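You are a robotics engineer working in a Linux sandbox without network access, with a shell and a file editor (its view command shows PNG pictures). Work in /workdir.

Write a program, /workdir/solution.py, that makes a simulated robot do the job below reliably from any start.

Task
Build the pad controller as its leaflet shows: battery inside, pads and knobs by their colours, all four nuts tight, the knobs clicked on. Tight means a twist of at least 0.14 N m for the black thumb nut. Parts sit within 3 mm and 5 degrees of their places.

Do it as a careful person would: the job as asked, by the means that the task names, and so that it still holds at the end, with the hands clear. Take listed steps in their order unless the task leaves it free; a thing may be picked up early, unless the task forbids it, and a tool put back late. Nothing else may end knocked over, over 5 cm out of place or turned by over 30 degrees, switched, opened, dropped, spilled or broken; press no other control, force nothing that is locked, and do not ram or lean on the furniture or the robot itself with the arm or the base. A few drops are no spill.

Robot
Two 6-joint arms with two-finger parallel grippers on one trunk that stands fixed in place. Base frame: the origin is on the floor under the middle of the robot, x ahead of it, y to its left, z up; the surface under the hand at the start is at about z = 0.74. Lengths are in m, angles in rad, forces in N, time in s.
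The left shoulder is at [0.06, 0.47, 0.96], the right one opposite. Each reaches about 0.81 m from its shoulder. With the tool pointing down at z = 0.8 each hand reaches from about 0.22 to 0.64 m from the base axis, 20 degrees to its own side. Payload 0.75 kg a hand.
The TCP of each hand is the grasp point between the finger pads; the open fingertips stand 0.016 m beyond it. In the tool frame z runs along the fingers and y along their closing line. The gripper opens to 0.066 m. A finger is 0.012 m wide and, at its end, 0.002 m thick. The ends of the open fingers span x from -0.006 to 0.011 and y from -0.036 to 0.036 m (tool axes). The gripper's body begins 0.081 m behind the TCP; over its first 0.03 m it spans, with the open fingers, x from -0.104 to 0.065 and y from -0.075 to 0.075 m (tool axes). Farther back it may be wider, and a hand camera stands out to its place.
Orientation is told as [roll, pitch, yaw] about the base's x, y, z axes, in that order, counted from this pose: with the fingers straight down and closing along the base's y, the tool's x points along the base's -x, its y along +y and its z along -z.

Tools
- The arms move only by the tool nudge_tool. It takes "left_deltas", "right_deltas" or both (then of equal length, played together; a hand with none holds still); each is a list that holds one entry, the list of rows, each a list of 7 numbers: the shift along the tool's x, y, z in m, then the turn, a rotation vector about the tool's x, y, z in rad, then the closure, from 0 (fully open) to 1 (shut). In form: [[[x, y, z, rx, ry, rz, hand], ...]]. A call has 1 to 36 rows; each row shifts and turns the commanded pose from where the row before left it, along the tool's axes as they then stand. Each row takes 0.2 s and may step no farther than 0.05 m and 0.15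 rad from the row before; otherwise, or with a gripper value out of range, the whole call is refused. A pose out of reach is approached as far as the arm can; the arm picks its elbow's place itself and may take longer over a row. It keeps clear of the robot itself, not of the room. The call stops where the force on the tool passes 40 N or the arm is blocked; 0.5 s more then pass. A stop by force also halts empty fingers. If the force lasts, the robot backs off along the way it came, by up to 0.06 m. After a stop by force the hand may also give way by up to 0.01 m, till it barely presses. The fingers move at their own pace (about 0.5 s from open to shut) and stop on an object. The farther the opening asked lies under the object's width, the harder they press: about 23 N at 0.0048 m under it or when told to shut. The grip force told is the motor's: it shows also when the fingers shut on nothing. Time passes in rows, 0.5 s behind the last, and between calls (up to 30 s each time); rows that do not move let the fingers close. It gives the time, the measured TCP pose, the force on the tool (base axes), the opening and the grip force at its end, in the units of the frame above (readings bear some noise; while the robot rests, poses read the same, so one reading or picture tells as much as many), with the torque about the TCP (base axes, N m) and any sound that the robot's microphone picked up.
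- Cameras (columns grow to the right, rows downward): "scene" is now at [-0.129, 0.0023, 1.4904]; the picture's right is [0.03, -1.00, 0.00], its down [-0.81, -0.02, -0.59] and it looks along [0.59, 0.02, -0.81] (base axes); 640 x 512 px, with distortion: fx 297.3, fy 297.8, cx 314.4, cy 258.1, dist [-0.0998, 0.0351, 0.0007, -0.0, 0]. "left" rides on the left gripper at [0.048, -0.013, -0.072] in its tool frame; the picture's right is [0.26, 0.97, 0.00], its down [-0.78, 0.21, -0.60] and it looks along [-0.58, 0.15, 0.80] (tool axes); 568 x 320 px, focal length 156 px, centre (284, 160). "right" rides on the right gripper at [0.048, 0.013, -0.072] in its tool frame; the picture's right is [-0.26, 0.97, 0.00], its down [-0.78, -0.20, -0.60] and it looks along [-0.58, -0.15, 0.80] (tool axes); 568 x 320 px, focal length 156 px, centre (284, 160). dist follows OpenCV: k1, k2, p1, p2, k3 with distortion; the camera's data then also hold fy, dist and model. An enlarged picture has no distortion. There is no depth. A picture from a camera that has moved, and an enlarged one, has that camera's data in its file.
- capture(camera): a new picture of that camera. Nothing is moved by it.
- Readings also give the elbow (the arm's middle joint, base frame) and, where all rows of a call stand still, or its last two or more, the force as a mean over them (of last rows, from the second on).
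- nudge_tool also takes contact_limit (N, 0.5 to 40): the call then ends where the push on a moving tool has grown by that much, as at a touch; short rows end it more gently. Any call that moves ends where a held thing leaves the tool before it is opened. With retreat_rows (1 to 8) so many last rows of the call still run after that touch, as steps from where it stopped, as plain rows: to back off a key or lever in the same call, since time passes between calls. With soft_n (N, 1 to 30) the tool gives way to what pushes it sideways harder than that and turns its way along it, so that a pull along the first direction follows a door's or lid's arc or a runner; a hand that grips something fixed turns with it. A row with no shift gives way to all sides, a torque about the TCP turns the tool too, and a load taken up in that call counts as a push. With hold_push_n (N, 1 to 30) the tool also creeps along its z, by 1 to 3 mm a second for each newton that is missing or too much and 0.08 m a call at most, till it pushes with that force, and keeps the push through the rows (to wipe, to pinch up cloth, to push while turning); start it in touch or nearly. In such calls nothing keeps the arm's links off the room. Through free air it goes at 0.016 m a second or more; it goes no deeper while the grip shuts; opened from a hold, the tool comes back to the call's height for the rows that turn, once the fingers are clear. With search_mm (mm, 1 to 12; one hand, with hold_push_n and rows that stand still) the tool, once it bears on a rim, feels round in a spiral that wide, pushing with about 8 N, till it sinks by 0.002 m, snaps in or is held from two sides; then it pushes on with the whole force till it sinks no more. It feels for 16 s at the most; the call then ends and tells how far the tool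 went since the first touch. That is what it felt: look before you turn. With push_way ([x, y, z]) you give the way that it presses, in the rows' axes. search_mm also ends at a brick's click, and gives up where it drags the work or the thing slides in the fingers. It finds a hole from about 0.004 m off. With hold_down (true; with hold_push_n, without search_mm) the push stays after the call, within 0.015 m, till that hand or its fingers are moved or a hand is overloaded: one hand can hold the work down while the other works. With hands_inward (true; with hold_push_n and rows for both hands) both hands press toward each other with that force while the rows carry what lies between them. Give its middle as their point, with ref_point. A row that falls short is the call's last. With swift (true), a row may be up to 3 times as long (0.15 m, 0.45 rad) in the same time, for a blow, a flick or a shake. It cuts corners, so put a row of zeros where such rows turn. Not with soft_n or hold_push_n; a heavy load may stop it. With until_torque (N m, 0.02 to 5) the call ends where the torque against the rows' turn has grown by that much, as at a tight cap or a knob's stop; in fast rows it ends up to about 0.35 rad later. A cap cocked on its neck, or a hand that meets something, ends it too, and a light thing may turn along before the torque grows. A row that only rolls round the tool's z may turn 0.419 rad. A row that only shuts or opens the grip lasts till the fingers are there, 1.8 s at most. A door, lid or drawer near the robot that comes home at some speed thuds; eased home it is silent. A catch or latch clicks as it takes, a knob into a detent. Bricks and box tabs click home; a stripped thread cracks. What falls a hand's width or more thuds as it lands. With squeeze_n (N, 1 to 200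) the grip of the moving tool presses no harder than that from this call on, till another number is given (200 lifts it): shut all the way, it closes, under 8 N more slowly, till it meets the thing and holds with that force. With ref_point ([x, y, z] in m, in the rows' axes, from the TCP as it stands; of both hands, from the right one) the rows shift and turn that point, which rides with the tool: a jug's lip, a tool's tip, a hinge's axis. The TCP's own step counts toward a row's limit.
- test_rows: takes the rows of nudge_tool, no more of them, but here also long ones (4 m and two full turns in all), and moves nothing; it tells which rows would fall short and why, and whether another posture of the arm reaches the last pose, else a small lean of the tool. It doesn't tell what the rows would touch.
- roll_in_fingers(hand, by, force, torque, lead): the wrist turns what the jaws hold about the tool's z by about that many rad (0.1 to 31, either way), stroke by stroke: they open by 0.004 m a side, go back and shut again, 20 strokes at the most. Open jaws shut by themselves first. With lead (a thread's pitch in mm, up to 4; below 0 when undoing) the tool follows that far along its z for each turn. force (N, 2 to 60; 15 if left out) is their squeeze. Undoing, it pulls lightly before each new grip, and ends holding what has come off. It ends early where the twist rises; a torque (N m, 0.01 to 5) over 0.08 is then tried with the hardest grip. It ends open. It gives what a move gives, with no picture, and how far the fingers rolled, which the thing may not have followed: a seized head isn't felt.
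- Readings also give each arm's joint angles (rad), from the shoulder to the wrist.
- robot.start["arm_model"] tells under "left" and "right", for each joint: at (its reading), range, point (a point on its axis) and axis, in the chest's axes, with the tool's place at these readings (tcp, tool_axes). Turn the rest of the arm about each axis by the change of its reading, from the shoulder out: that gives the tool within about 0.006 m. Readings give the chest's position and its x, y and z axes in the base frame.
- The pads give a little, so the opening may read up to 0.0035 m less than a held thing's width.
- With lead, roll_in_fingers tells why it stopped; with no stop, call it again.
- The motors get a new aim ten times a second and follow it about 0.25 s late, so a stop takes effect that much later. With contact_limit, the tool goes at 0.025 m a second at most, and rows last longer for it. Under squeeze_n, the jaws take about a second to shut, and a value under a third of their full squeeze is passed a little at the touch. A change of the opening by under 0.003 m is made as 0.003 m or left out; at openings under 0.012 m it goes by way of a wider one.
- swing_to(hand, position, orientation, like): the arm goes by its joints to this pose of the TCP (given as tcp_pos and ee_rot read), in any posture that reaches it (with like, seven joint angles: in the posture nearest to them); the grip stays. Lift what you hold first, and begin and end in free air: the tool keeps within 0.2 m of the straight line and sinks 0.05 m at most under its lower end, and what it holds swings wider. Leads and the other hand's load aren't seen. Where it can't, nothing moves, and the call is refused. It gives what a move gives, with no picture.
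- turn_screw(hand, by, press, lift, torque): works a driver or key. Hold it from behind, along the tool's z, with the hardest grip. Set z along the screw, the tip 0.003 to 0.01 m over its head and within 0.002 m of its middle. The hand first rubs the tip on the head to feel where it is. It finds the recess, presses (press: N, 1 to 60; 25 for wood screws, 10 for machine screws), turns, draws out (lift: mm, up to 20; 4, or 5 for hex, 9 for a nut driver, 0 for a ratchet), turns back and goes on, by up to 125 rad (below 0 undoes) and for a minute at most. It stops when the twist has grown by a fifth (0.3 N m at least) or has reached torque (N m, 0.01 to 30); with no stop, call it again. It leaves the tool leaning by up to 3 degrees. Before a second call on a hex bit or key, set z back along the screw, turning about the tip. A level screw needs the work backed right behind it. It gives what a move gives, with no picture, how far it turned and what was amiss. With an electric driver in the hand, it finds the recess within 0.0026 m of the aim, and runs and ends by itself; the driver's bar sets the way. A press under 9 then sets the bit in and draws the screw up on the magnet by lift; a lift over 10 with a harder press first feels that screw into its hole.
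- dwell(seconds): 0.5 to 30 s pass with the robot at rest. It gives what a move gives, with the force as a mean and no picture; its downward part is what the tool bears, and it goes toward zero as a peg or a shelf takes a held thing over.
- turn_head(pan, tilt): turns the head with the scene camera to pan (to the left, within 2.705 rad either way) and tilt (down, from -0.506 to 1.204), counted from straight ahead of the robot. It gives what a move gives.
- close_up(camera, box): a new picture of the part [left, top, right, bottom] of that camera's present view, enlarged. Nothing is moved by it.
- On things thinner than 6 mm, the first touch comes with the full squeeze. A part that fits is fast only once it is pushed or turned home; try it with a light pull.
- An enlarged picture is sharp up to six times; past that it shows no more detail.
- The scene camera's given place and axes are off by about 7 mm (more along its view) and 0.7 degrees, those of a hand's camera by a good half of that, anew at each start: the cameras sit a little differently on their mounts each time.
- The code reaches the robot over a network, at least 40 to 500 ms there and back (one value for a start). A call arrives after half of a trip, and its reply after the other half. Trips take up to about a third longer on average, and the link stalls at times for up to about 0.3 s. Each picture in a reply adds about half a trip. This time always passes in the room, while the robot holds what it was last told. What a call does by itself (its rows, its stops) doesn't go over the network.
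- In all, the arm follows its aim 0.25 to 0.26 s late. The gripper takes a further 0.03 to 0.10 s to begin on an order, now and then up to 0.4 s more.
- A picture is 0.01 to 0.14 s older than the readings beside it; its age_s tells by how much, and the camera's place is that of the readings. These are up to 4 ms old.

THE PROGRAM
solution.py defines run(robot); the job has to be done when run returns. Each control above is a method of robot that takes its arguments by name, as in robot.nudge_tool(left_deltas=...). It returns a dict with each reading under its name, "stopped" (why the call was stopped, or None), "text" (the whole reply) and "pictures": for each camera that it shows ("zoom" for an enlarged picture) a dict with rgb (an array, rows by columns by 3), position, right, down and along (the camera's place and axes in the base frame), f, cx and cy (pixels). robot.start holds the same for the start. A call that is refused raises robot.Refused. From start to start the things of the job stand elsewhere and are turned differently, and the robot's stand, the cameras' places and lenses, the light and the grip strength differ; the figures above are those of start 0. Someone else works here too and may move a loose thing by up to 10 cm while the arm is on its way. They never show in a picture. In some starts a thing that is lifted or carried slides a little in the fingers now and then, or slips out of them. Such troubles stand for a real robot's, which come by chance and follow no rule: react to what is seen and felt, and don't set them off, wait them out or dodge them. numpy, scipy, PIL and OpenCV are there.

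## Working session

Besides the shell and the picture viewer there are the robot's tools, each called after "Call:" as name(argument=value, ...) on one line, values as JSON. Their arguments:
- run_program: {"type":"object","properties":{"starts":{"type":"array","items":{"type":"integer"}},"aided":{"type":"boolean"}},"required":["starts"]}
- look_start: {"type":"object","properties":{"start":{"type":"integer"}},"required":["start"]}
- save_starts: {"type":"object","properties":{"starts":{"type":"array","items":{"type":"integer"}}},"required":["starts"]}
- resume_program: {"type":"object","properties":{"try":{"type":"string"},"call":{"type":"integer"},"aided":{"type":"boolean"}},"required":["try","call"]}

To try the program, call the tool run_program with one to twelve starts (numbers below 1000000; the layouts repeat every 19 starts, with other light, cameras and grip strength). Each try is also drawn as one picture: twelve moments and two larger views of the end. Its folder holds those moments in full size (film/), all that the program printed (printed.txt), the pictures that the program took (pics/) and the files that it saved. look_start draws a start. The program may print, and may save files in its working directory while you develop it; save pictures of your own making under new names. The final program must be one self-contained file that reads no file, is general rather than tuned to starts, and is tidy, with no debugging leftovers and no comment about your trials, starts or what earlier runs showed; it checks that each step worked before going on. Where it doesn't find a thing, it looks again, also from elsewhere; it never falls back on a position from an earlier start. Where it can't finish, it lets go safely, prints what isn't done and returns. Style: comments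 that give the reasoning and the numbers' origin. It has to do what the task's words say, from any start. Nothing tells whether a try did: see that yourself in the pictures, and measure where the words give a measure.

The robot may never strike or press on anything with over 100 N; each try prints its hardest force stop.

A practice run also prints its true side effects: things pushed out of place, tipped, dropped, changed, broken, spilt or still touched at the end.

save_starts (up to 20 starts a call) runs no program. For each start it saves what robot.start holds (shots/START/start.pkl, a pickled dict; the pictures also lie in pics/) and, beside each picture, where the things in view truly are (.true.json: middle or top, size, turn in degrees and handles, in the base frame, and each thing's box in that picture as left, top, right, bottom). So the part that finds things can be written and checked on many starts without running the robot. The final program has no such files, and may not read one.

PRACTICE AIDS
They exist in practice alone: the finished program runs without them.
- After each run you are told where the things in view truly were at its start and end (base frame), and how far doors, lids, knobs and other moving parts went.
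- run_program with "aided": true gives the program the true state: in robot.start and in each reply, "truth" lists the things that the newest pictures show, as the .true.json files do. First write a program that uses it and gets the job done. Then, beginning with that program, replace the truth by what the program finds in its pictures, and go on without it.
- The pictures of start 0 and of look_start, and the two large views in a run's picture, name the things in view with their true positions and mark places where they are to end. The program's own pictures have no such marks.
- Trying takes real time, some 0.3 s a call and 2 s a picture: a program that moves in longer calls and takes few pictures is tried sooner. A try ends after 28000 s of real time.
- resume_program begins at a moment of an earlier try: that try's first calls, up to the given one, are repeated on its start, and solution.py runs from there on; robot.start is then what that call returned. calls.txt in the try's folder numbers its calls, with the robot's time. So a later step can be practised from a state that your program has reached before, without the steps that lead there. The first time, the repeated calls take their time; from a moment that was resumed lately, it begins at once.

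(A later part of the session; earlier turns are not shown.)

View /tmp/a.png

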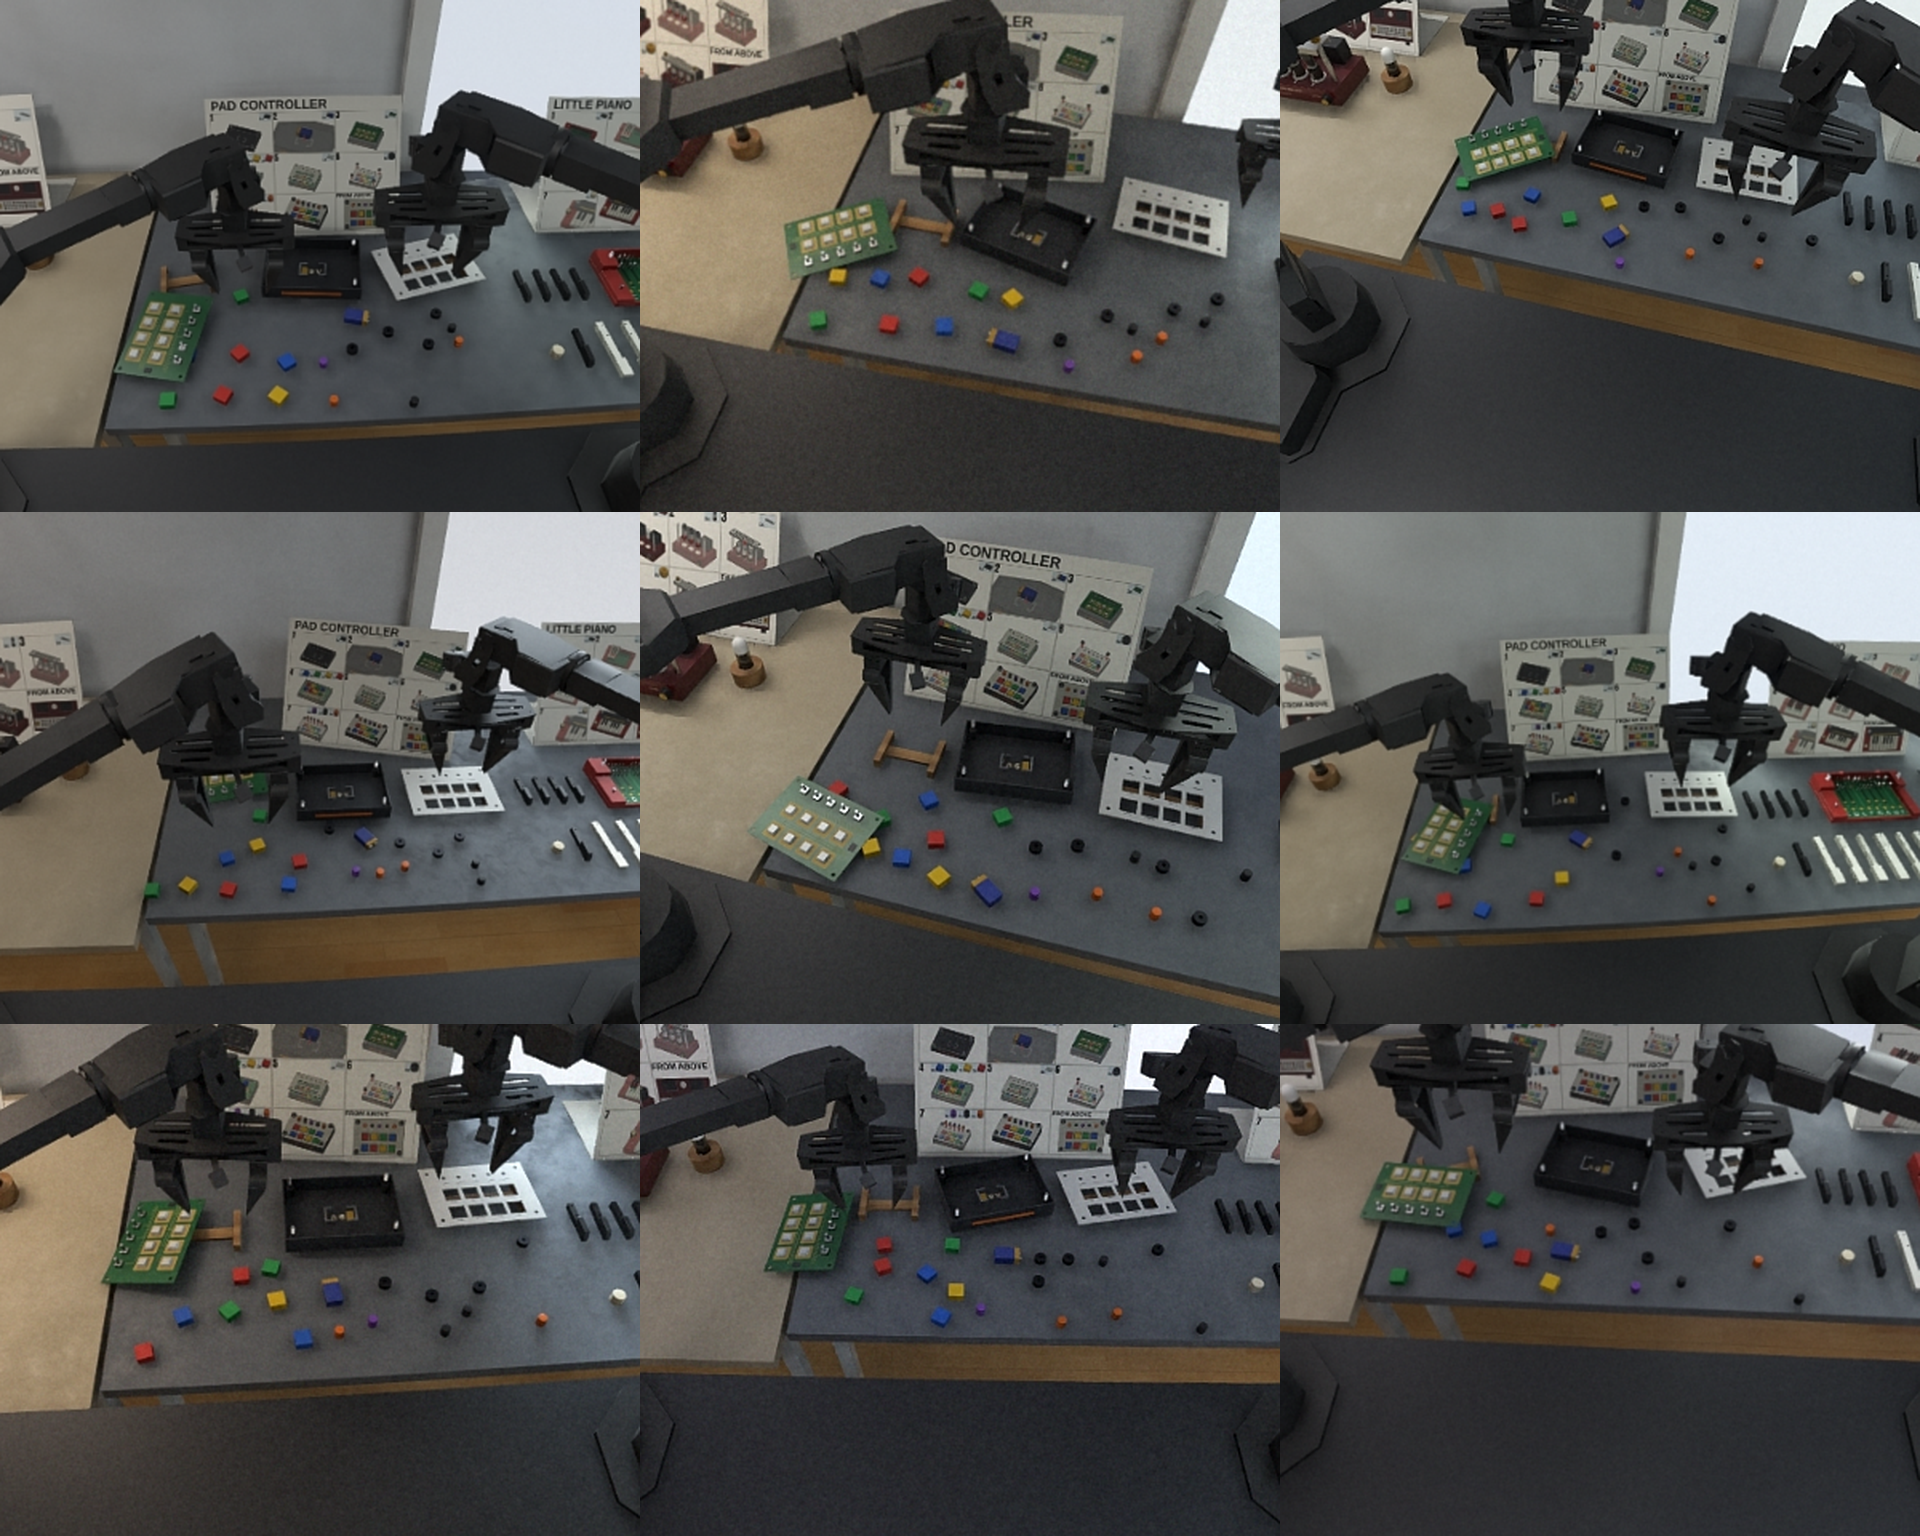

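```bash
cd /workdir; mkdir -p dev; cat > solution.py <<'E'
import numpy as np, pickle
from scipy.spatial.transform import Rotation as Rot
R0=np.diag([-1.,1,-1])
def run(robot):
    s=robot.start
    r=robot.swing_to(hand='left',position=[0.33,0.55,1.05],orientation=[0,0,0.8]); print(r['text'])
    r=robot.swing_to(hand='right',position=[0.33,-0.55,1.05],orientation=[0,0,-0.8]); print(r['text'])
    r=robot.turn_head(pan=0,tilt=0.8); print(r['text']); print(r.keys(), r['pictures'].keys())
    c=r['pictures']['scene']
    def px(p):
        d=np.array(p)-c['position']; z=d@c['along']
        return c['cx']+c['f']*(d@c['right'])/z, c['cy']+c['f']*(d@c['down'])/z
    out=[]
    def cu(u,v,w):
        r=robot.close_up(camera='scene',box=[int(u-w/2),int(v-w*.4),int(u+w/2),int(v+w*.4)])
        print(r['text']); z=r['pictures']['zoom']; print({k:v for k,v in z.items() if k!='rgb'},z['rgb'].shape)
    u,v=px([0.72,0.0,0.87])
    cu(u,v,150)
    for j in (-1,0,1):
        for i in (-1,0,1):
            cu(u+i*38,v+j*27+2,54)
    for p in ([0.54,-0.005,0.765],[0.477,0.258,0.768],[0.574,-0.271,0.759]):
        cu(*px(p),90)
    cu(*px([0.4,-0.02,0.75]),54)
    cu(*px([0.33,0.1,0.75]),54)
    r=robot.nudge_tool(left_deltas=[[[0,0,0.01,0,0,0,0]]]); print(r['text'], r.keys(), r['pictures'].keys())
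E
```

```text
(no output)
```

Call:
run_program(starts=[0], aided=true)

```text
start 0: the program crashed; ended at 5 s after 3 calls; force stops 0; side effects: none; picture: runs/003_start0/film.png
truly, at the start (base frame, m): pad controller case middle [0.54, -0.005, 0.765], turned -90.0 degrees; block battery middle [0.42, 0.005, 0.748], turned 113.0 degrees; green circuit board middle [0.477, 0.258, 0.768], turned 37.0 degrees; yellow drum pad middle [0.422, 0.118, 0.747], turned 8.0 degrees; green drum pad middle [0.318, 0.308, 0.747], turned -93.0 degrees; blue drum pad middle [0.287, 0.108, 0.747], turned -78.0 degrees; red drum pad middle [0.314, 0.25, 0.747], turned 108.0 degrees; green drum pad middle [0.35, 0.114, 0.747], turned 85.0 degrees; white face plate middle [0.574, -0.271, 0.759], turned -91.0 degrees; black thumb nut middle [0.393, -0.054, 0.747], turned 16.0 degrees; black thumb nut middle [0.381, -0.11, 0.747], turned 36.0 degrees; black thumb nut middle [0.359, -0.188, 0.747], turned -59.0 degrees; black thumb nut middle [0.457, -0.303, 0.747], turned 77.0 degrees; small orange knob middle [0.321, 0.018, 0.748], turned 103.0 degrees; small black knob middle [0.397, -0.24, 0.748], turned -150.0 degrees; small purple knob middle [0.286, -0.158, 0.748], turned 51.0 degrees
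truly, at the end (base frame, m): pad controller case middle [0.54, -0.005, 0.765], turned -90.0 degrees; block battery middle [0.42, 0.005, 0.748], turned 113.0 degrees; green circuit board middle [0.477, 0.258, 0.768], turned 37.0 degrees; yellow drum pad middle [0.422, 0.118, 0.747], turned 8.0 degrees; green drum pad middle [0.318, 0.308, 0.747], turned -93.0 degrees; blue drum pad middle [0.287, 0.108, 0.747], turned -78.0 degrees; red drum pad middle [0.314, 0.25, 0.747], turned 108.0 degrees; green drum pad middle [0.35, 0.114, 0.747], turned 85.0 degrees; white face plate middle [0.574, -0.271, 0.759], turned -91.0 degrees; black thumb nut middle [0.393, -0.054, 0.747], turned 16.0 degrees; black thumb nut middle [0.381, -0.11, 0.747], turned 36.0 degrees; black thumb nut middle [0.359, -0.188, 0.747], turned -59.0 degrees; black thumb nut middle [0.457, -0.303, 0.747], turned 77.0 degrees; small orange knob middle [0.321, 0.018, 0.748], turned 103.0 degrees; small black knob middle [0.397, -0.24, 0.748], turned -150.0 degrees; small purple knob middle [0.286, -0.158, 0.748], turned 51.0 degrees
right_joint angles: [0.902, 0.26, 0.0, 1.311, 0.002, 1.588, 0.897]
right_elbow: [0.1429, -0.3642, 1.2349]
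chest position: [0.0001, -0.0, 0.9599]
chest axes: [[1.0, 0.0001, 0.0], [-0.0001, 1.0, 0.0], [0.0, 0.0, 1.0]]
head pan, tilt: [0.03, 0.941]
time: 4.2
left_tcp_pos: [0.3304, 0.5494, 1.044]
left_ee_rot: [0.009, 0.016, 0.794]
left_contact_force: [3.6, 0.4, 0.8]
left_torque: [-0.09, 0.13, 0.05]
left_finger_gap: 0.0659
left_grip_force: 0.0
left_joint angles: [-0.286, -0.241, 0.0, 1.883, 0.0, 1.517, 0.508]
left_elbow: [0.0471, 0.4659, 1.266]
right_tcp_pos: [0.3313, -0.5497, 1.0453]
right_ee_rot: [-0.012, 0.019, -0.8]
right_contact_force: [4.3, -1.1, 1.7]
right_torque: [-0.01, 0.12, 0.0]
right_finger_gap: 0.0659
right_grip_force: 0.1
right_joint angles: [-0.284, -0.234, 0.0, 1.874, 0.0, 1.525, 0.513]
right_elbow: [0.049, -0.467, 1.2659]
chest position: [0.0001, -0.0, 0.9599]
chest axes: [[1.0, -0.0001, 0.0], [0.0001, 1.0, 0.0], [0.0, 0.0, 1.0]]
head pan, tilt: [0.03, 0.941]
time: 5.4
left_tcp_pos: [0.3303, 0.5494, 1.044]
left_ee_rot: [0.009, 0.016, 0.794]
left_contact_force: [4.5, 0.4, 1.1]
left_torque: [-0.09, 0.12, -0.02]
left_finger_gap: 0.0659
left_grip_force: 0.1
left_joint angles: [-0.286, -0.241, 0.0, 1.885, 0.0, 1.517, 0.508]
left_elbow: [0.0471, 0.4659, 1.266]
right_tcp_pos: [0.331, -0.5497, 1.0451]
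right_ee_rot: [-0.012, 0.019, -0.798]
right_contact_force: [4.2, -1.2, 3.1]
right_torque: [-0.01, 0.1, -0.02]
right_finger_gap: 0.0659
right_grip_force: 0.0
right_joint angles: [-0.286, -0.236, 0.0, 1.876, 0.0, 1.525, 0.511]
right_elbow: [0.049, -0.467, 1.2659]
chest position: [0.0001, -0.0, 0.9599]
chest axes: [[1.0, 0.0, 0.0], [0.0, 1.0, 0.0], [0.0, 0.0, 1.0]]
head pan, tilt: [0.0, 0.799]
dict_keys(['stopped', 'text', 'time', 'left_tcp_pos', 'left_ee_rot', 'left_contact_force', 'left_torque', 'left_finger_gap', 'left_grip_force', 'left_joint angles', 'left_elbow', 'right_tcp_pos', 'right_ee_rot', 'right_contact_force', 'right_torque', 'right_finger_gap', 'right_grip_force', 'right_joint angles', 'right_elbow', 'chest position', 'chest axes', 'head pan, tilt', 'truth', 'pictures']) dict_keys([])
Traceback (most recent call last):
  File "solution.py", line 9, in run
    c=r['pictures']['scene']
      ~~~~~~~~~~~~~^^^^^^^^^
KeyError: 'scene'
```

```bash
cd /workdir; python3 - <<'E'
s=open('solution.py').read()
s=s.replace("; print(r['text']); print(r.keys(), r['pictures'].keys())","; r=robot.capture(camera='scene')").replace("0.8]); print(r['text'])","0.8])").replace("print(r['text']); z=","z=").replace("print(r['text'], r.keys(), r['pictures'].keys())","print(r['pictures'].keys(),r['time'])").replace("z['rgb'].shape)","z['rgb'].shape,[t['name'] for t in r['truth']] if isinstance(r['truth'],list) else r['truth'].keys())")
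open('solution.py','w').write(s)
E
```

```text
(no output)
```

Call:
run_program(starts=[0], aided=true)

```text
start 0: the program ran to its end; ended at 8 s after 20 calls; force stops 0; side effects: none; picture: runs/004_start0/film.png
truly, at the start (base frame, m): pad controller case middle [0.54, -0.005, 0.765], turned -90.0 degrees; block battery middle [0.42, 0.005, 0.748], turned 113.0 degrees; green circuit board middle [0.477, 0.258, 0.768], turned 37.0 degrees; yellow drum pad middle [0.422, 0.118, 0.747], turned 8.0 degrees; green drum pad middle [0.318, 0.308, 0.747], turned -93.0 degrees; blue drum pad middle [0.287, 0.108, 0.747], turned -78.0 degrees; red drum pad middle [0.314, 0.25, 0.747], turned 108.0 degrees; green drum pad middle [0.35, 0.114, 0.747], turned 85.0 degrees; white face plate middle [0.574, -0.271, 0.759], turned -91.0 degrees; black thumb nut middle [0.393, -0.054, 0.747], turned 16.0 degrees; black thumb nut middle [0.381, -0.11, 0.747], turned 36.0 degrees; black thumb nut middle [0.359, -0.188, 0.747], turned -59.0 degrees; black thumb nut middle [0.457, -0.303, 0.747], turned 77.0 degrees; small orange knob middle [0.321, 0.018, 0.748], turned 103.0 degrees; small black knob middle [0.397, -0.24, 0.748], turned -150.0 degrees; small purple knob middle [0.286, -0.158, 0.748], turned 51.0 degrees
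truly, at the end (base frame, m): pad controller case middle [0.54, -0.005, 0.765], turned -90.0 degrees; block battery middle [0.42, 0.005, 0.748], turned 113.0 degrees; green circuit board middle [0.477, 0.258, 0.768], turned 37.0 degrees; yellow drum pad middle [0.422, 0.118, 0.747], turned 8.0 degrees; green drum pad middle [0.318, 0.308, 0.747], turned -93.0 degrees; blue drum pad middle [0.287, 0.108, 0.747], turned -78.0 degrees; red drum pad middle [0.314, 0.25, 0.747], turned 108.0 degrees; green drum pad middle [0.35, 0.114, 0.747], turned 85.0 degrees; white face plate middle [0.574, -0.271, 0.759], turned -91.0 degrees; black thumb nut middle [0.393, -0.054, 0.747], turned 16.0 degrees; black thumb nut middle [0.381, -0.11, 0.747], turned 36.0 degrees; black thumb nut middle [0.359, -0.188, 0.747], turned -59.0 degrees; black thumb nut middle [0.457, -0.303, 0.747], turned 77.0 degrees; small orange knob middle [0.321, 0.018, 0.748], turned 103.0 degrees; small black knob middle [0.397, -0.24, 0.748], turned -150.0 degrees; small purple knob middle [0.286, -0.158, 0.748], turned 51.0 degrees
, 'white face plate', 'black thumb nut', 'black thumb nut', 'black thumb nut', 'black thumb nut', 'small orange knob', 'small black knob', 'small purple knob']
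{'position': array([-0.1206,  0.    ,  1.5021]), 'right': array([ 7.e-04, -1.e+00,  0.e+00]), 'down': array([-7.165e-01, -5.000e-04, -6.976e-01]), 'along': array([ 6.976e-01,  5.000e-04, -7.165e-01]), 'f': 2053.4, 'cx': 891.7, 'cy': 73.4, 'age_s': 0.025} (512, 640, 3) ['pad controller case', 'block battery', 'green circuit board', 'yellow drum pad', 'green drum pad', 'blue drum pad', 'red drum pad', 'green drum pad', 'white face plate', 'black thumb nut', 'black thumb nut', 'black thumb nut', 'black thumb nut', 'small orange knob', 'small black knob', 'small purple knob']
{'position': array([-0.1206,  0.    ,  1.5021]), 'right': array([ 7.e-04, -1.e+00,  0.e+00]), 'down': array([-7.165e-01, -5.000e-04, -6.976e-01]), 'along': array([ 6.976e-01,  5.000e-04, -7.165e-01]), 'f': 2061.3, 'cx': -233.3, 'cy': 214.5, 'age_s': 0.048} (512, 640, 3) ['pad controller case', 'block battery', 'green circuit board', 'yellow drum pad', 'green drum pad', 'blue drum pad', 'red drum pad', 'green drum pad', 'white face plate', 'black thumb nut', 'black thumb nut', 'black thumb nut', 'black thumb nut', 'small orange knob', 'small black knob', 'small purple knob']
{'position': array([-0.1206,  0.    ,  1.5021]), 'right': array([ 7.e-04, -1.e+00,  0.e+00]), 'down': array([-7.165e-01, -5.000e-04, -6.976e-01]), 'along': array([ 6.976e-01,  5.000e-04, -7.165e-01]), 'f': 3501.5, 'cx': 241.7, 'cy': -327.8, 'age_s': 0.024} (512, 640, 3) ['pad controller case', 'block battery', 'green circuit board', 'yellow drum pad', 'green drum pad', 'blue drum pad', 'red drum pad', 'green drum pad', 'white face plate', 'black thumb nut', 'black thumb nut', 'black thumb nut', 'black thumb nut', 'small orange knob', 'small black knob', 'small purple knob']
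{'position': array([-0.1206,  0.    ,  1.5021]), 'right': array([ 7.e-04, -1.e+00,  0.e+00]), 'down': array([-7.165e-01, -5.000e-04, -6.976e-01]), 'along': array([ 6.976e-01,  5.000e-04, -7.165e-01]), 'f': 3467.6, 'cx': 737.4, 'cy': -559.6, 'age_s': 0.034} (512, 640, 3) ['pad controller case', 'block battery', 'green circuit board', 'yellow drum pad', 'green drum pad', 'blue drum pad', 'red drum pad', 'green drum pad', 'white face plate', 'black thumb nut', 'black thumb nut', 'black thumb nut', 'black thumb nut', 'small orange knob', 'small black knob', 'small purple knob']
dict_keys([]) 7.7
```

```bash
cd /workdir; ls runs/004_start0 runs/004_start0/pics runs/004_start0/film; cat runs/004_start0/calls.txt | head; cat > dev/mont.py <<'E'
import sys
from PIL import Image, ImageDraw
# usage: mont.py out cols width files...
out,cols,w=sys.argv[1],int(sys.argv[2]),int(sys.argv[3]); fs=sys.argv[4:]
ims=[Image.open(f).convert('RGB') for f in fs]
ims=[i.resize((w,int(i.height*w/i.width)),Image.LANCZOS) for i in ims]
h=max(i.height for i in ims); rows=(len(ims)+cols-1)//cols
W=Image.new('RGB',(w*cols,h*rows))
for k,(i,f) in enumerate(zip(ims,fs)):
    W.paste(i,(w*(k%cols),h*(k//cols))); ImageDraw.Draw(W).text((w*(k%cols)+3,h*(k//cols)+2),f.replace('runs/','').replace('pics/','')[-40:],fill=(255,255,0))
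W.save(out)
E
python3 dev/mont.py /tmp/a.png 3 600 $(ls runs/004_start0/pics/*zoom*.png | sed -n 2,10p);python3 dev/mont.py /tmp/b.png 3 640 $(ls runs/004_start0/pics/*zoom*.png | sed -n '1p;11,15p')
```

```text
runs/004_start0:
calls.txt
film
film.png
pics
printed.txt
solution.py

runs/004_start0/film:
00_0s.png
01_0s.png
02_5s.png
03_5s.png
04_5s.png
05_5s.png
06_5s.png
07_5s.png
08_5s.png
09_5s.png
10_8s.png
11_8s.png

runs/004_start0/pics:
000_left.json
000_left.png
000_right.json
000_right.png
000_scene.json
000_scene.png
005_scene.json
005_scene.png
006_zoom.json
006_zoom.png
007_zoom.json
007_zoom.png
008_zoom.json
008_zoom.png
009_zoom.json
009_zoom.png
010_zoom.json
010_zoom.png
011_zoom.json
011_zoom.png
012_zoom.json
012_zoom.png
013_zoom.json
013_zoom.png
014_zoom.json
014_zoom.png
015_zoom.json
015_zoom.png
016_zoom.json
016_zoom.png
017_zoom.json
017_zoom.png
018_zoom.json
018_zoom.png
019_zoom.json
019_zoom.png
020_zoom.json
020_zoom.png
1 2.1 s swing_to
2 4.2 s swing_to
3 5.4 s turn_head
4 5.4 s capture
5 5.5 s close_up
6 5.6 s close_up
7 5.7 s close_up
8 5.8 s close_up
9 5.9 s close_up
10 6.0 s close_up
```

View /tmp/a.png

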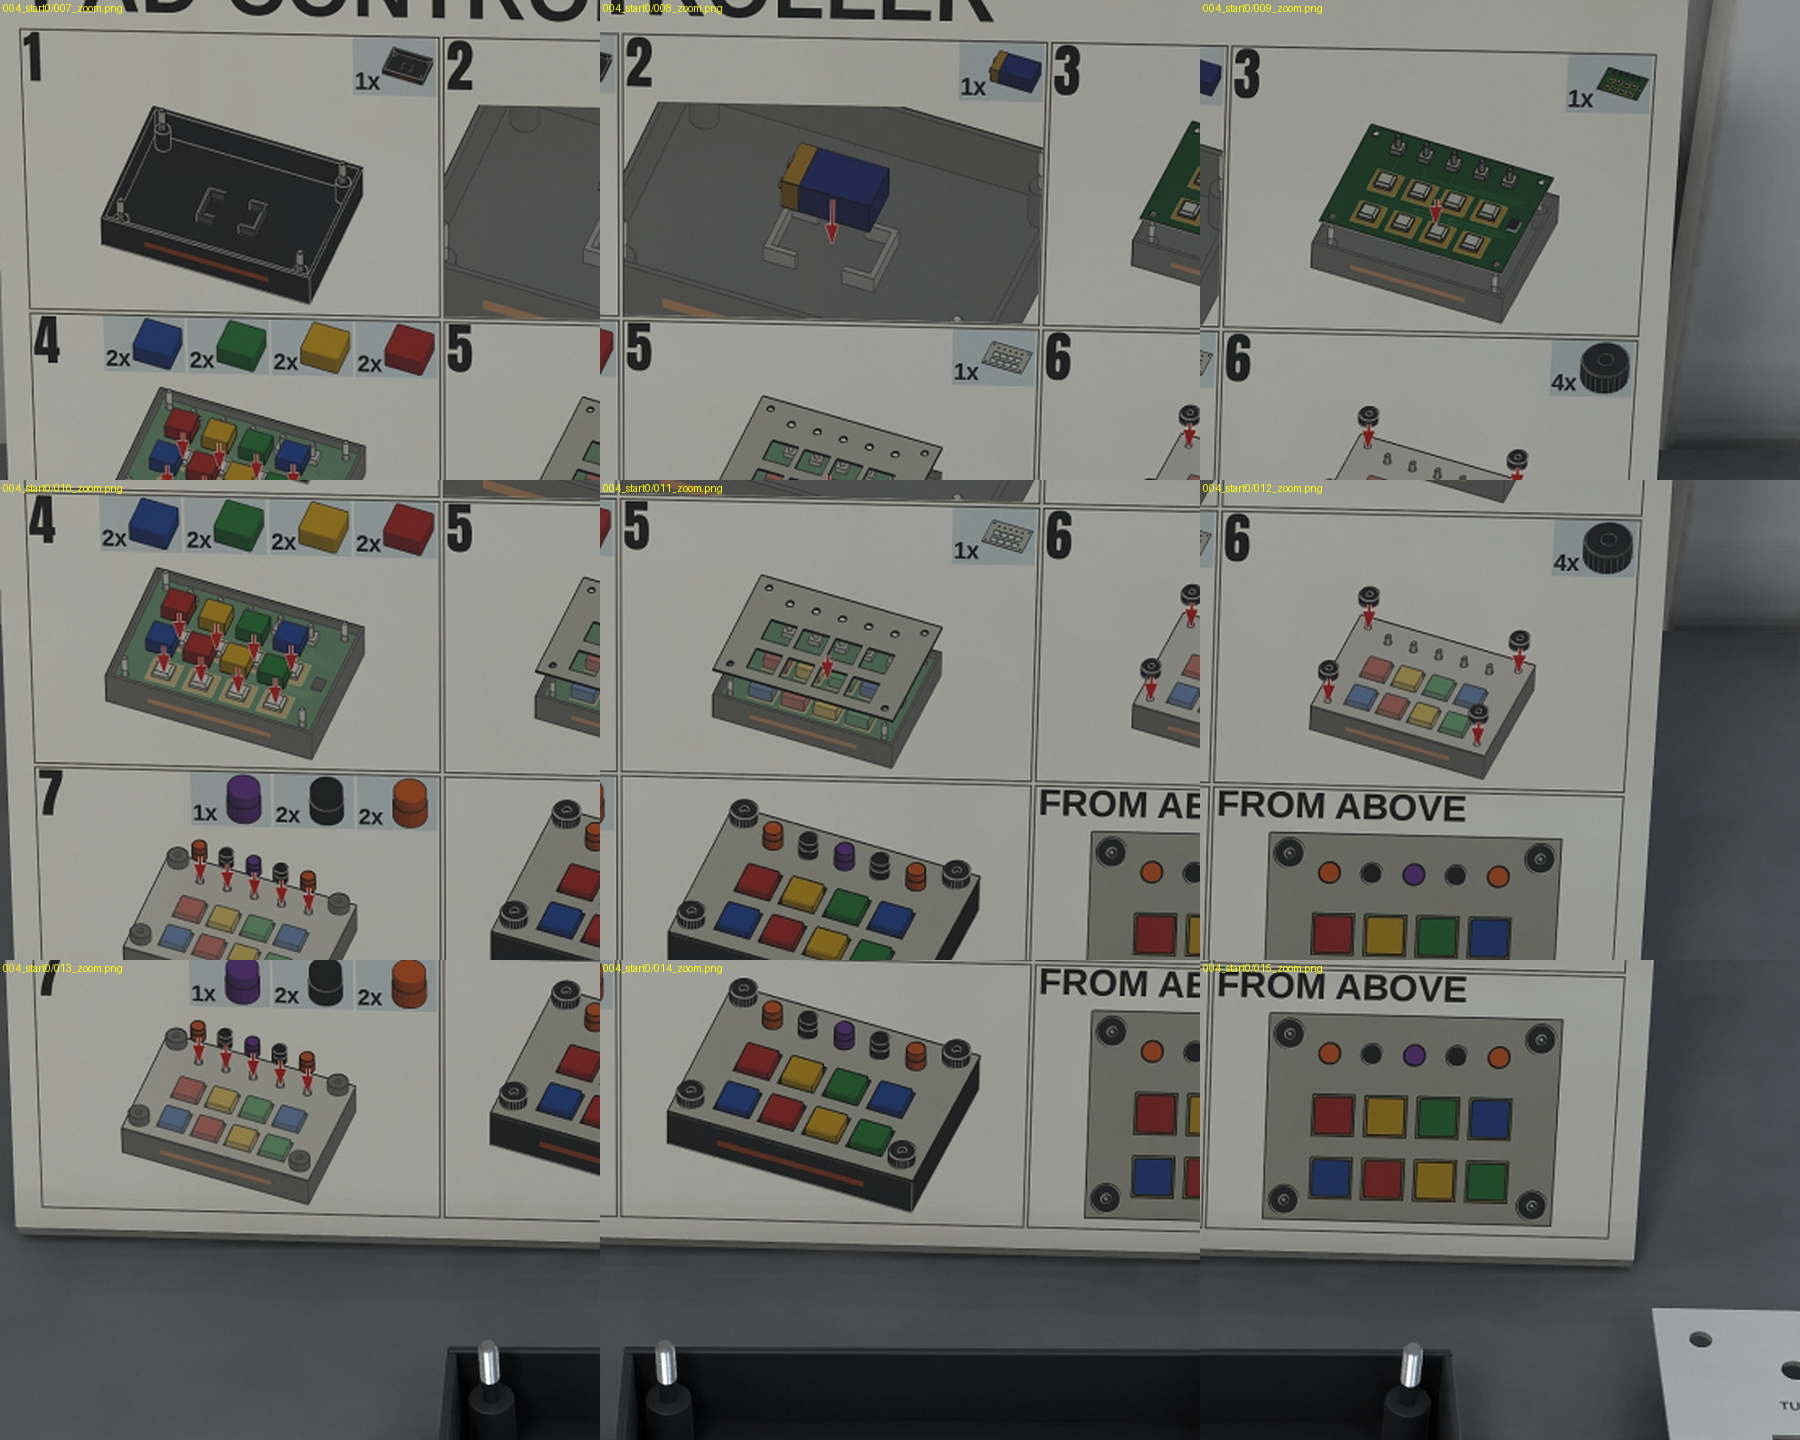

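View /tmp/b.png

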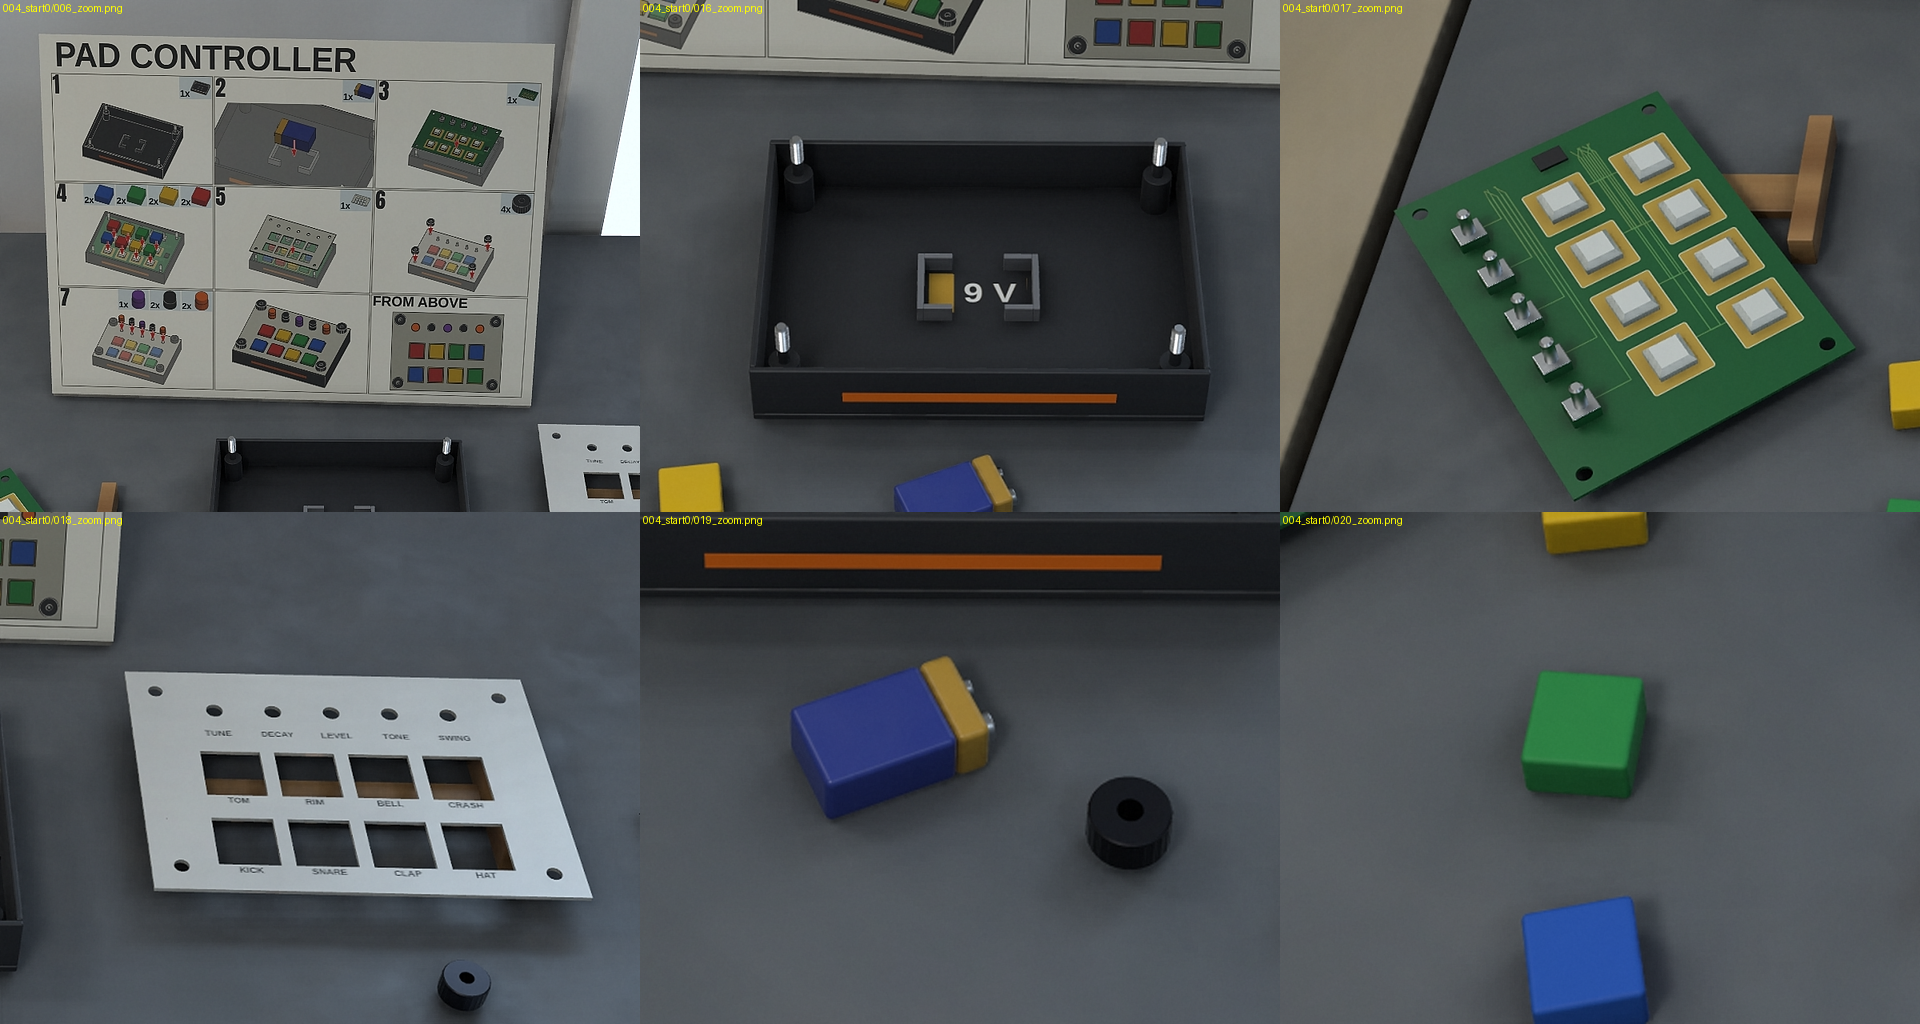

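```bash
cd /workdir
cat > dev/rec.py <<'E'
import pickle, time
class Rec:
    """Dev proxy: logs all calls and replies (without pixels)."""
    def __init__(s, robot):
        s._r=robot; s.start=robot.start; s.Refused=robot.Refused; s.n=0
        s._f=open('log.pkl','wb'); s._dump('start',{},robot.start,0)
    def _dump(s,name,kw,r,dt):
        q={k:v for k,v in r.items() if k!='pictures'}
        q['pictures']={c:{k:v for k,v in p.items() if k!='rgb'} for c,p in r.get('pictures',{}).items()}
        pickle.dump((s.n,name,kw,q,dt),s._f); s._f.flush()
    def __getattr__(s,name):
        f=getattr(s._r,name)
        def g(**kw):
            t=time.time(); s.n+=1; r=f(**kw); s._dump(name,kw,r,time.time()-t); return r
        return g
def load(d):
    out=[]
    with open(d+'/log.pkl','rb') as f:
        while True:
            try: out.append(pickle.load(f))
            except Exception: break
    return out
E
cat > solution.py <<'E'
import numpy as np, pickle, os, sys, time
sys.path.insert(0,'/workdir/dev')
from rec import Rec
from scipy.spatial.transform import Rotation as Rot
R0=np.diag([-1.,1,-1])
def run(robot):
    t0=time.time()
    robot=Rec(robot)
    robot.swing_to(hand='right',position=[0.33,-0.55,1.05],orientation=[0,0,-0.8])
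    r=robot.swing_to(hand='left',position=[0.46,0.25,0.86],orientation=[0,0,0])
    robot.capture(camera='left')
    for box in ([142,40,426,280],[142,80,426,240],[184,60,384,260],[234,120,334,220],[0,0,568,320]):
        z=robot.close_up(camera='left',box=box)['pictures']['zoom']; print(box,z['rgb'].shape,z['f'],z['cx'],z['cy'])
    def n(row,k=1,**kw):
        r=robot.nudge_tool(left_deltas=[[row]*k],**kw); return r
    for i in range(2): n([0,0,0,0,0,0,0])
    for ax in range(3):
        for sg in (1,-1):
            for i in range(12):
                row=[0]*7; row[ax]=sg*0.001; n(row)
                if i%2==1: robot.close_up(camera='left',box=[142,40,426,200])
    for g in (0.3,0.6,0.8,1.0):
        n([0,0,0,0,0,0,g]); robot.close_up(camera='left',box=[184,104,384,216])
    print(os.getcwd(),time.time()-t0)
E
```

```text
(no output)
```

Call:
run_program(starts=[0], aided=true)

```text
start 0: the program ran to its end; ended at 69 s after 126 calls; force stops 0; side effects: none; picture: runs/005_start0/film.png
truly, at the start (base frame, m): pad controller case middle [0.54, -0.005, 0.765], turned -90.0 degrees; block battery middle [0.42, 0.005, 0.748], turned 113.0 degrees; green circuit board middle [0.477, 0.258, 0.768], turned 37.0 degrees; yellow drum pad middle [0.422, 0.118, 0.747], turned 8.0 degrees; green drum pad middle [0.318, 0.308, 0.747], turned -93.0 degrees; blue drum pad middle [0.287, 0.108, 0.747], turned -78.0 degrees; red drum pad middle [0.314, 0.25, 0.747], turned 108.0 degrees; green drum pad middle [0.35, 0.114, 0.747], turned 85.0 degrees; white face plate middle [0.574, -0.271, 0.759], turned -91.0 degrees; black thumb nut middle [0.393, -0.054, 0.747], turned 16.0 degrees; black thumb nut middle [0.381, -0.11, 0.747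], turned 36.0 degrees; black thumb nut middle [0.359, -0.188, 0.747], turned -59.0 degrees; black thumb nut middle [0.457, -0.303, 0.747], turned 77.0 degrees; small orange knob middle [0.321, 0.018, 0.748], turned 103.0 degrees; small black knob middle [0.397, -0.24, 0.748], turned -150.0 degrees; small purple knob middle [0.286, -0.158, 0.748], turned 51.0 degrees
truly, at the end (base frame, m): pad controller case middle [0.54, -0.005, 0.765], turned -90.0 degrees; block battery middle [0.42, 0.005, 0.748], turned 113.0 degrees; green circuit board middle [0.477, 0.258, 0.768], turned 37.0 degrees; yellow drum pad middle [0.422, 0.118, 0.747], turned 8.0 degrees; green drum pad middle [0.318, 0.308, 0.747], turned -93.0 degrees; blue drum pad middle [0.287, 0.108, 0.747], turned -78.0 degrees; red drum pad middle [0.314, 0.25, 0.747], turned 108.0 degrees; green drum pad middle [0.35, 0.114, 0.747], turned 85.0 degrees; white face plate middle [0.574, -0.271, 0.759], turned -91.0 degrees; black thumb nut middle [0.393, -0.054, 0.747], turned 16.0 degrees; black thumb nut middle [0.381, -0.11, 0.747], turned 36.0 degrees; black thumb nut middle [0.359, -0.188, 0.747], turned -59.0 degrees; black thumb nut middle [0.457, -0.303, 0.747], turned 77.0 degrees; small orange knob middle [0.321, 0.018, 0.748], turned 103.0 degrees; small black knob middle [0.397, -0.24, 0.748], turned -150.0 degrees; small purple knob middle [0.286, -0.158, 0.748], turned 51.0 degrees
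[142, 40, 426, 280] (320, 568, 3) 207.7 284.0 160.0
[142, 80, 426, 240] (320, 568, 3) 311.6 284.0 160.0
[184, 60, 384, 260] (320, 568, 3) 249.3 284.0 160.0
[234, 120, 334, 220] (320, 568, 3) 498.5 284.0 128.0
[0, 0, 568, 320] (320, 568, 3) 155.8 284.0 160.0
/workdir/runs/005_start0 62.15942692756653
```

```bash
cd /workdir; python3 - <<'E'
import sys; sys.path.insert(0,'dev')
from rec import load
L=load('runs/005_start0')
import numpy as np
print({n:round(np.mean([l[4] for l in L if l[1]==n]),2) for n in set(l[1] for l in L)})
k=0
for n,name,kw,r,dt in L:
    if name in('nudge_tool','swing_to'):
        print(n,r['time'],kw.get('left_deltas',[[[0]*3]])[0][0][:3],r['left_tcp_pos'],r['left_ee_rot'],r['left_contact_force'],r['left_finger_gap']) if k%2==0 or k<8 else 0
        k+=1
E
P=runs/005_start0/pics; python3 dev/mont.py /tmp/a.png 2 850 $P/004_left.png $P/006_zoom.png $P/008_zoom.png $(ls $P/*zoom.png | tail -3)
```

```text
{'start': np.float64(0.0), 'capture': np.float64(0.61), 'close_up': np.float64(0.49), 'nudge_tool': np.float64(0.48), 'swing_to': np.float64(1.06)}
1 2.1 [0, 0, 0] [0.3302, 0.1231, 1.047] [0.01, 0.01, -0.004] [0.3, -0.5, -0.8] 0.0659
2 3.5 [0, 0, 0] [0.4591, 0.2514, 0.8576] [0.007, 0.007, 0.005] [0.1, 0.0, 3.3] 0.0659
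9 4.9 [0, 0, 0] [0.4589, 0.2514, 0.8569] [0.007, 0.009, 0.005] [0.2, 0.0, 1.6] 0.0659
10 5.7 [0, 0, 0] [0.4588, 0.2514, 0.8567] [0.007, 0.009, 0.005] [1.2, 0.0, 1.6] 0.0659
11 6.4 [0.001, 0, 0] [0.4588, 0.2514, 0.8566] [0.007, 0.009, 0.005] [1.2, -0.4, 1.9] 0.0659
12 7.2 [0.001, 0, 0] [0.4568, 0.2522, 0.8547] [0.009, 0.012, 0.005] [2.4, -1.1, 1.3] 0.0659
14 8.1 [0.001, 0, 0] [0.4564, 0.2523, 0.8543] [0.009, 0.012, 0.003] [1.8, -1.6, 1.2] 0.0659
15 8.8 [0.001, 0, 0] [0.4548, 0.2528, 0.8526] [0.011, 0.016, 0.004] [3.3, -1.6, 0.9] 0.0659
17 9.7 [0.001, 0, 0] [0.4536, 0.2519, 0.8517] [0.011, 0.016, 0.002] [3.1, -1.0, 0.4] 0.0659
20 11.3 [0.001, 0, 0] [0.4507, 0.2528, 0.8491] [0.014, 0.023, 0.002] [4.3, -2.8, -0.6] 0.0659
23 13.0 [0.001, 0, 0] [0.4487, 0.2536, 0.8472] [0.017, 0.026, 0.002] [5.4, -1.9, -1.4] 0.0659
26 14.6 [0.001, 0, 0] [0.4464, 0.2532, 0.8459] [0.019, 0.03, 0.002] [4.8, -3.5, -0.7] 0.0659
29 16.2 [-0.001, 0, 0] [0.4451, 0.253, 0.8458] [0.019, 0.03, 0.002] [2.8, -2.2, -1.4] 0.0659
32 18.0 [-0.001, 0, 0] [0.4453, 0.2529, 0.8462] [0.019, 0.028, 0.002] [-0.4, 0.2, -2.1] 0.0659
35 19.9 [-0.001, 0, 0] [0.4472, 0.2518, 0.8479] [0.016, 0.025, 0.002] [-2.3, 1.1, -0.9] 0.0659
38 21.5 [-0.001, 0, 0] [0.4491, 0.2514, 0.8499] [0.014, 0.021, 0.001] [-3.0, 1.2, -0.9] 0.0659
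41 23.1 [-0.001, 0, 0] [0.4515, 0.2508, 0.8521] [0.01, 0.016, 0.002] [-4.0, 1.8, -0.8] 0.0659
44 24.9 [-0.001, 0, 0] [0.4545, 0.2512, 0.8541] [0.009, 0.012, 0.0] [-4.3, 1.9, 0.0] 0.0659
47 26.5 [0, 0.001, 0] [0.4555, 0.2513, 0.8542] [0.009, 0.012, 0.0] [-3.1, 1.3, 0.5] 0.0659
50 28.1 [0, 0.001, 0] [0.4564, 0.2526, 0.8541] [0.009, 0.012, 0.0] [-1.4, -0.2, 0.6] 0.0659
53 29.7 [0, 0.001, 0] [0.457, 0.2544, 0.8535] [0.009, 0.014, 0.0] [2.5, -0.8, 0.9] 0.0659
56 31.3 [0, 0.001, 0] [0.4567, 0.2562, 0.8527] [0.01, 0.016, 0.0] [2.4, -2.3, 0.4] 0.0659
59 33.0 [0, 0.001, 0] [0.457, 0.2585, 0.8521] [0.01, 0.017, 0.002] [2.2, -1.1, -0.1] 0.0659
62 34.6 [0, 0.001, 0] [0.4572, 0.2613, 0.8509] [0.012, 0.019, 0.002] [3.3, -2.7, -0.8] 0.0659
65 36.3 [0, -0.001, 0] [0.4565, 0.2622, 0.8497] [0.014, 0.021, 0.002] [2.6, -1.3, -0.6] 0.0659
68 37.9 [0, -0.001, 0] [0.4565, 0.2622, 0.8498] [0.014, 0.021, 0.002] [-1.7, 1.0, -0.7] 0.0659
71 39.5 [0, -0.001, 0] [0.456, 0.2608, 0.85] [0.012, 0.019, 0.002] [-3.6, 1.1, -0.3] 0.0659
74 41.2 [0, -0.001, 0] [0.4569, 0.259, 0.8517] [0.012, 0.018, 0.002] [-4.3, 1.6, -1.2] 0.0659
77 42.8 [0, -0.001, 0] [0.4562, 0.2573, 0.8517] [0.01, 0.016, 0.002] [-3.2, 2.1, 0.1] 0.0659
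80 44.5 [0, -0.001, 0] [0.4561, 0.2544, 0.8526] [0.01, 0.014, 0.0] [-4.1, 1.5, -0.1] 0.0659
83 46.1 [0, 0, 0.001] [0.4567, 0.253, 0.8536] [0.009, 0.012, 0.0] [-4.4, 2.7, 0.1] 0.0659
86 47.7 [0, 0, 0.001] [0.4567, 0.2529, 0.853] [0.01, 0.014, 0.0] [-1.4, 1.2, 1.1] 0.0659
89 49.3 [0, 0, 0.001] [0.457, 0.2527, 0.8509] [0.009, 0.013, 0.0] [-2.0, 1.6, 0.7] 0.0659
92 51.0 [0, 0, 0.001] [0.4576, 0.2524, 0.8486] [0.009, 0.013, 0.0] [-1.9, 0.8, 1.2] 0.0659
95 52.6 [0, 0, 0.001] [0.4582, 0.2521, 0.8482] [0.007, 0.009, 0.0] [-0.8, 0.6, 1.6] 0.0659
98 54.4 [0, 0, 0.001] [0.4583, 0.2519, 0.846] [0.007, 0.009, 0.0] [-1.1, 1.3, 2.0] 0.0659
101 56.0 [0, 0, -0.001] [0.4587, 0.2517, 0.8448] [0.007, 0.009, 0.0] [0.7, -0.1, 1.4] 0.0659
104 57.6 [0, 0, -0.001] [0.4584, 0.2517, 0.8446] [0.007, 0.011, 0.0] [-1.6, 0.8, -0.8] 0.0659
107 59.3 [0, 0, -0.001] [0.4576, 0.2521, 0.8447] [0.01, 0.014, 0.0] [0.6, -0.1, -0.8] 0.0659
110 60.9 [0, 0, -0.001] [0.4568, 0.2524, 0.8448] [0.012, 0.018, 0.0] [-0.4, 0.8, -1.4] 0.0659
113 62.5 [0, 0, -0.001] [0.4558, 0.2528, 0.845] [0.014, 0.021, 0.0] [-0.5, 0.2, -1.3] 0.0659
116 64.2 [0, 0, -0.001] [0.4559, 0.253, 0.8452] [0.016, 0.023, 0.0] [0.6, 0.1, -1.9] 0.0659
119 66.1 [0, 0, 0] [0.4547, 0.2535, 0.8463] [0.017, 0.028, 0.0] [-0.6, -0.1, -2.5] 0.0461
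123 68.2 [0, 0, 0] [0.455, 0.2533, 0.8468] [0.017, 0.03, 0.0] [-0.9, -0.7, -1.5] 0.0131Traceback (most recent call last):
  File "/workdir/dev/mont.py", line 5, in <module>
    ims=[Image.open(f).convert('RGB') for f in fs]
         ~~~~~~~~~~^^^
    fp = builtins.open(filename, "rb")
FileNotFoundError: [Errno 2] No such file or directory: 'runs/005_start0/pics/004_left.png'
```

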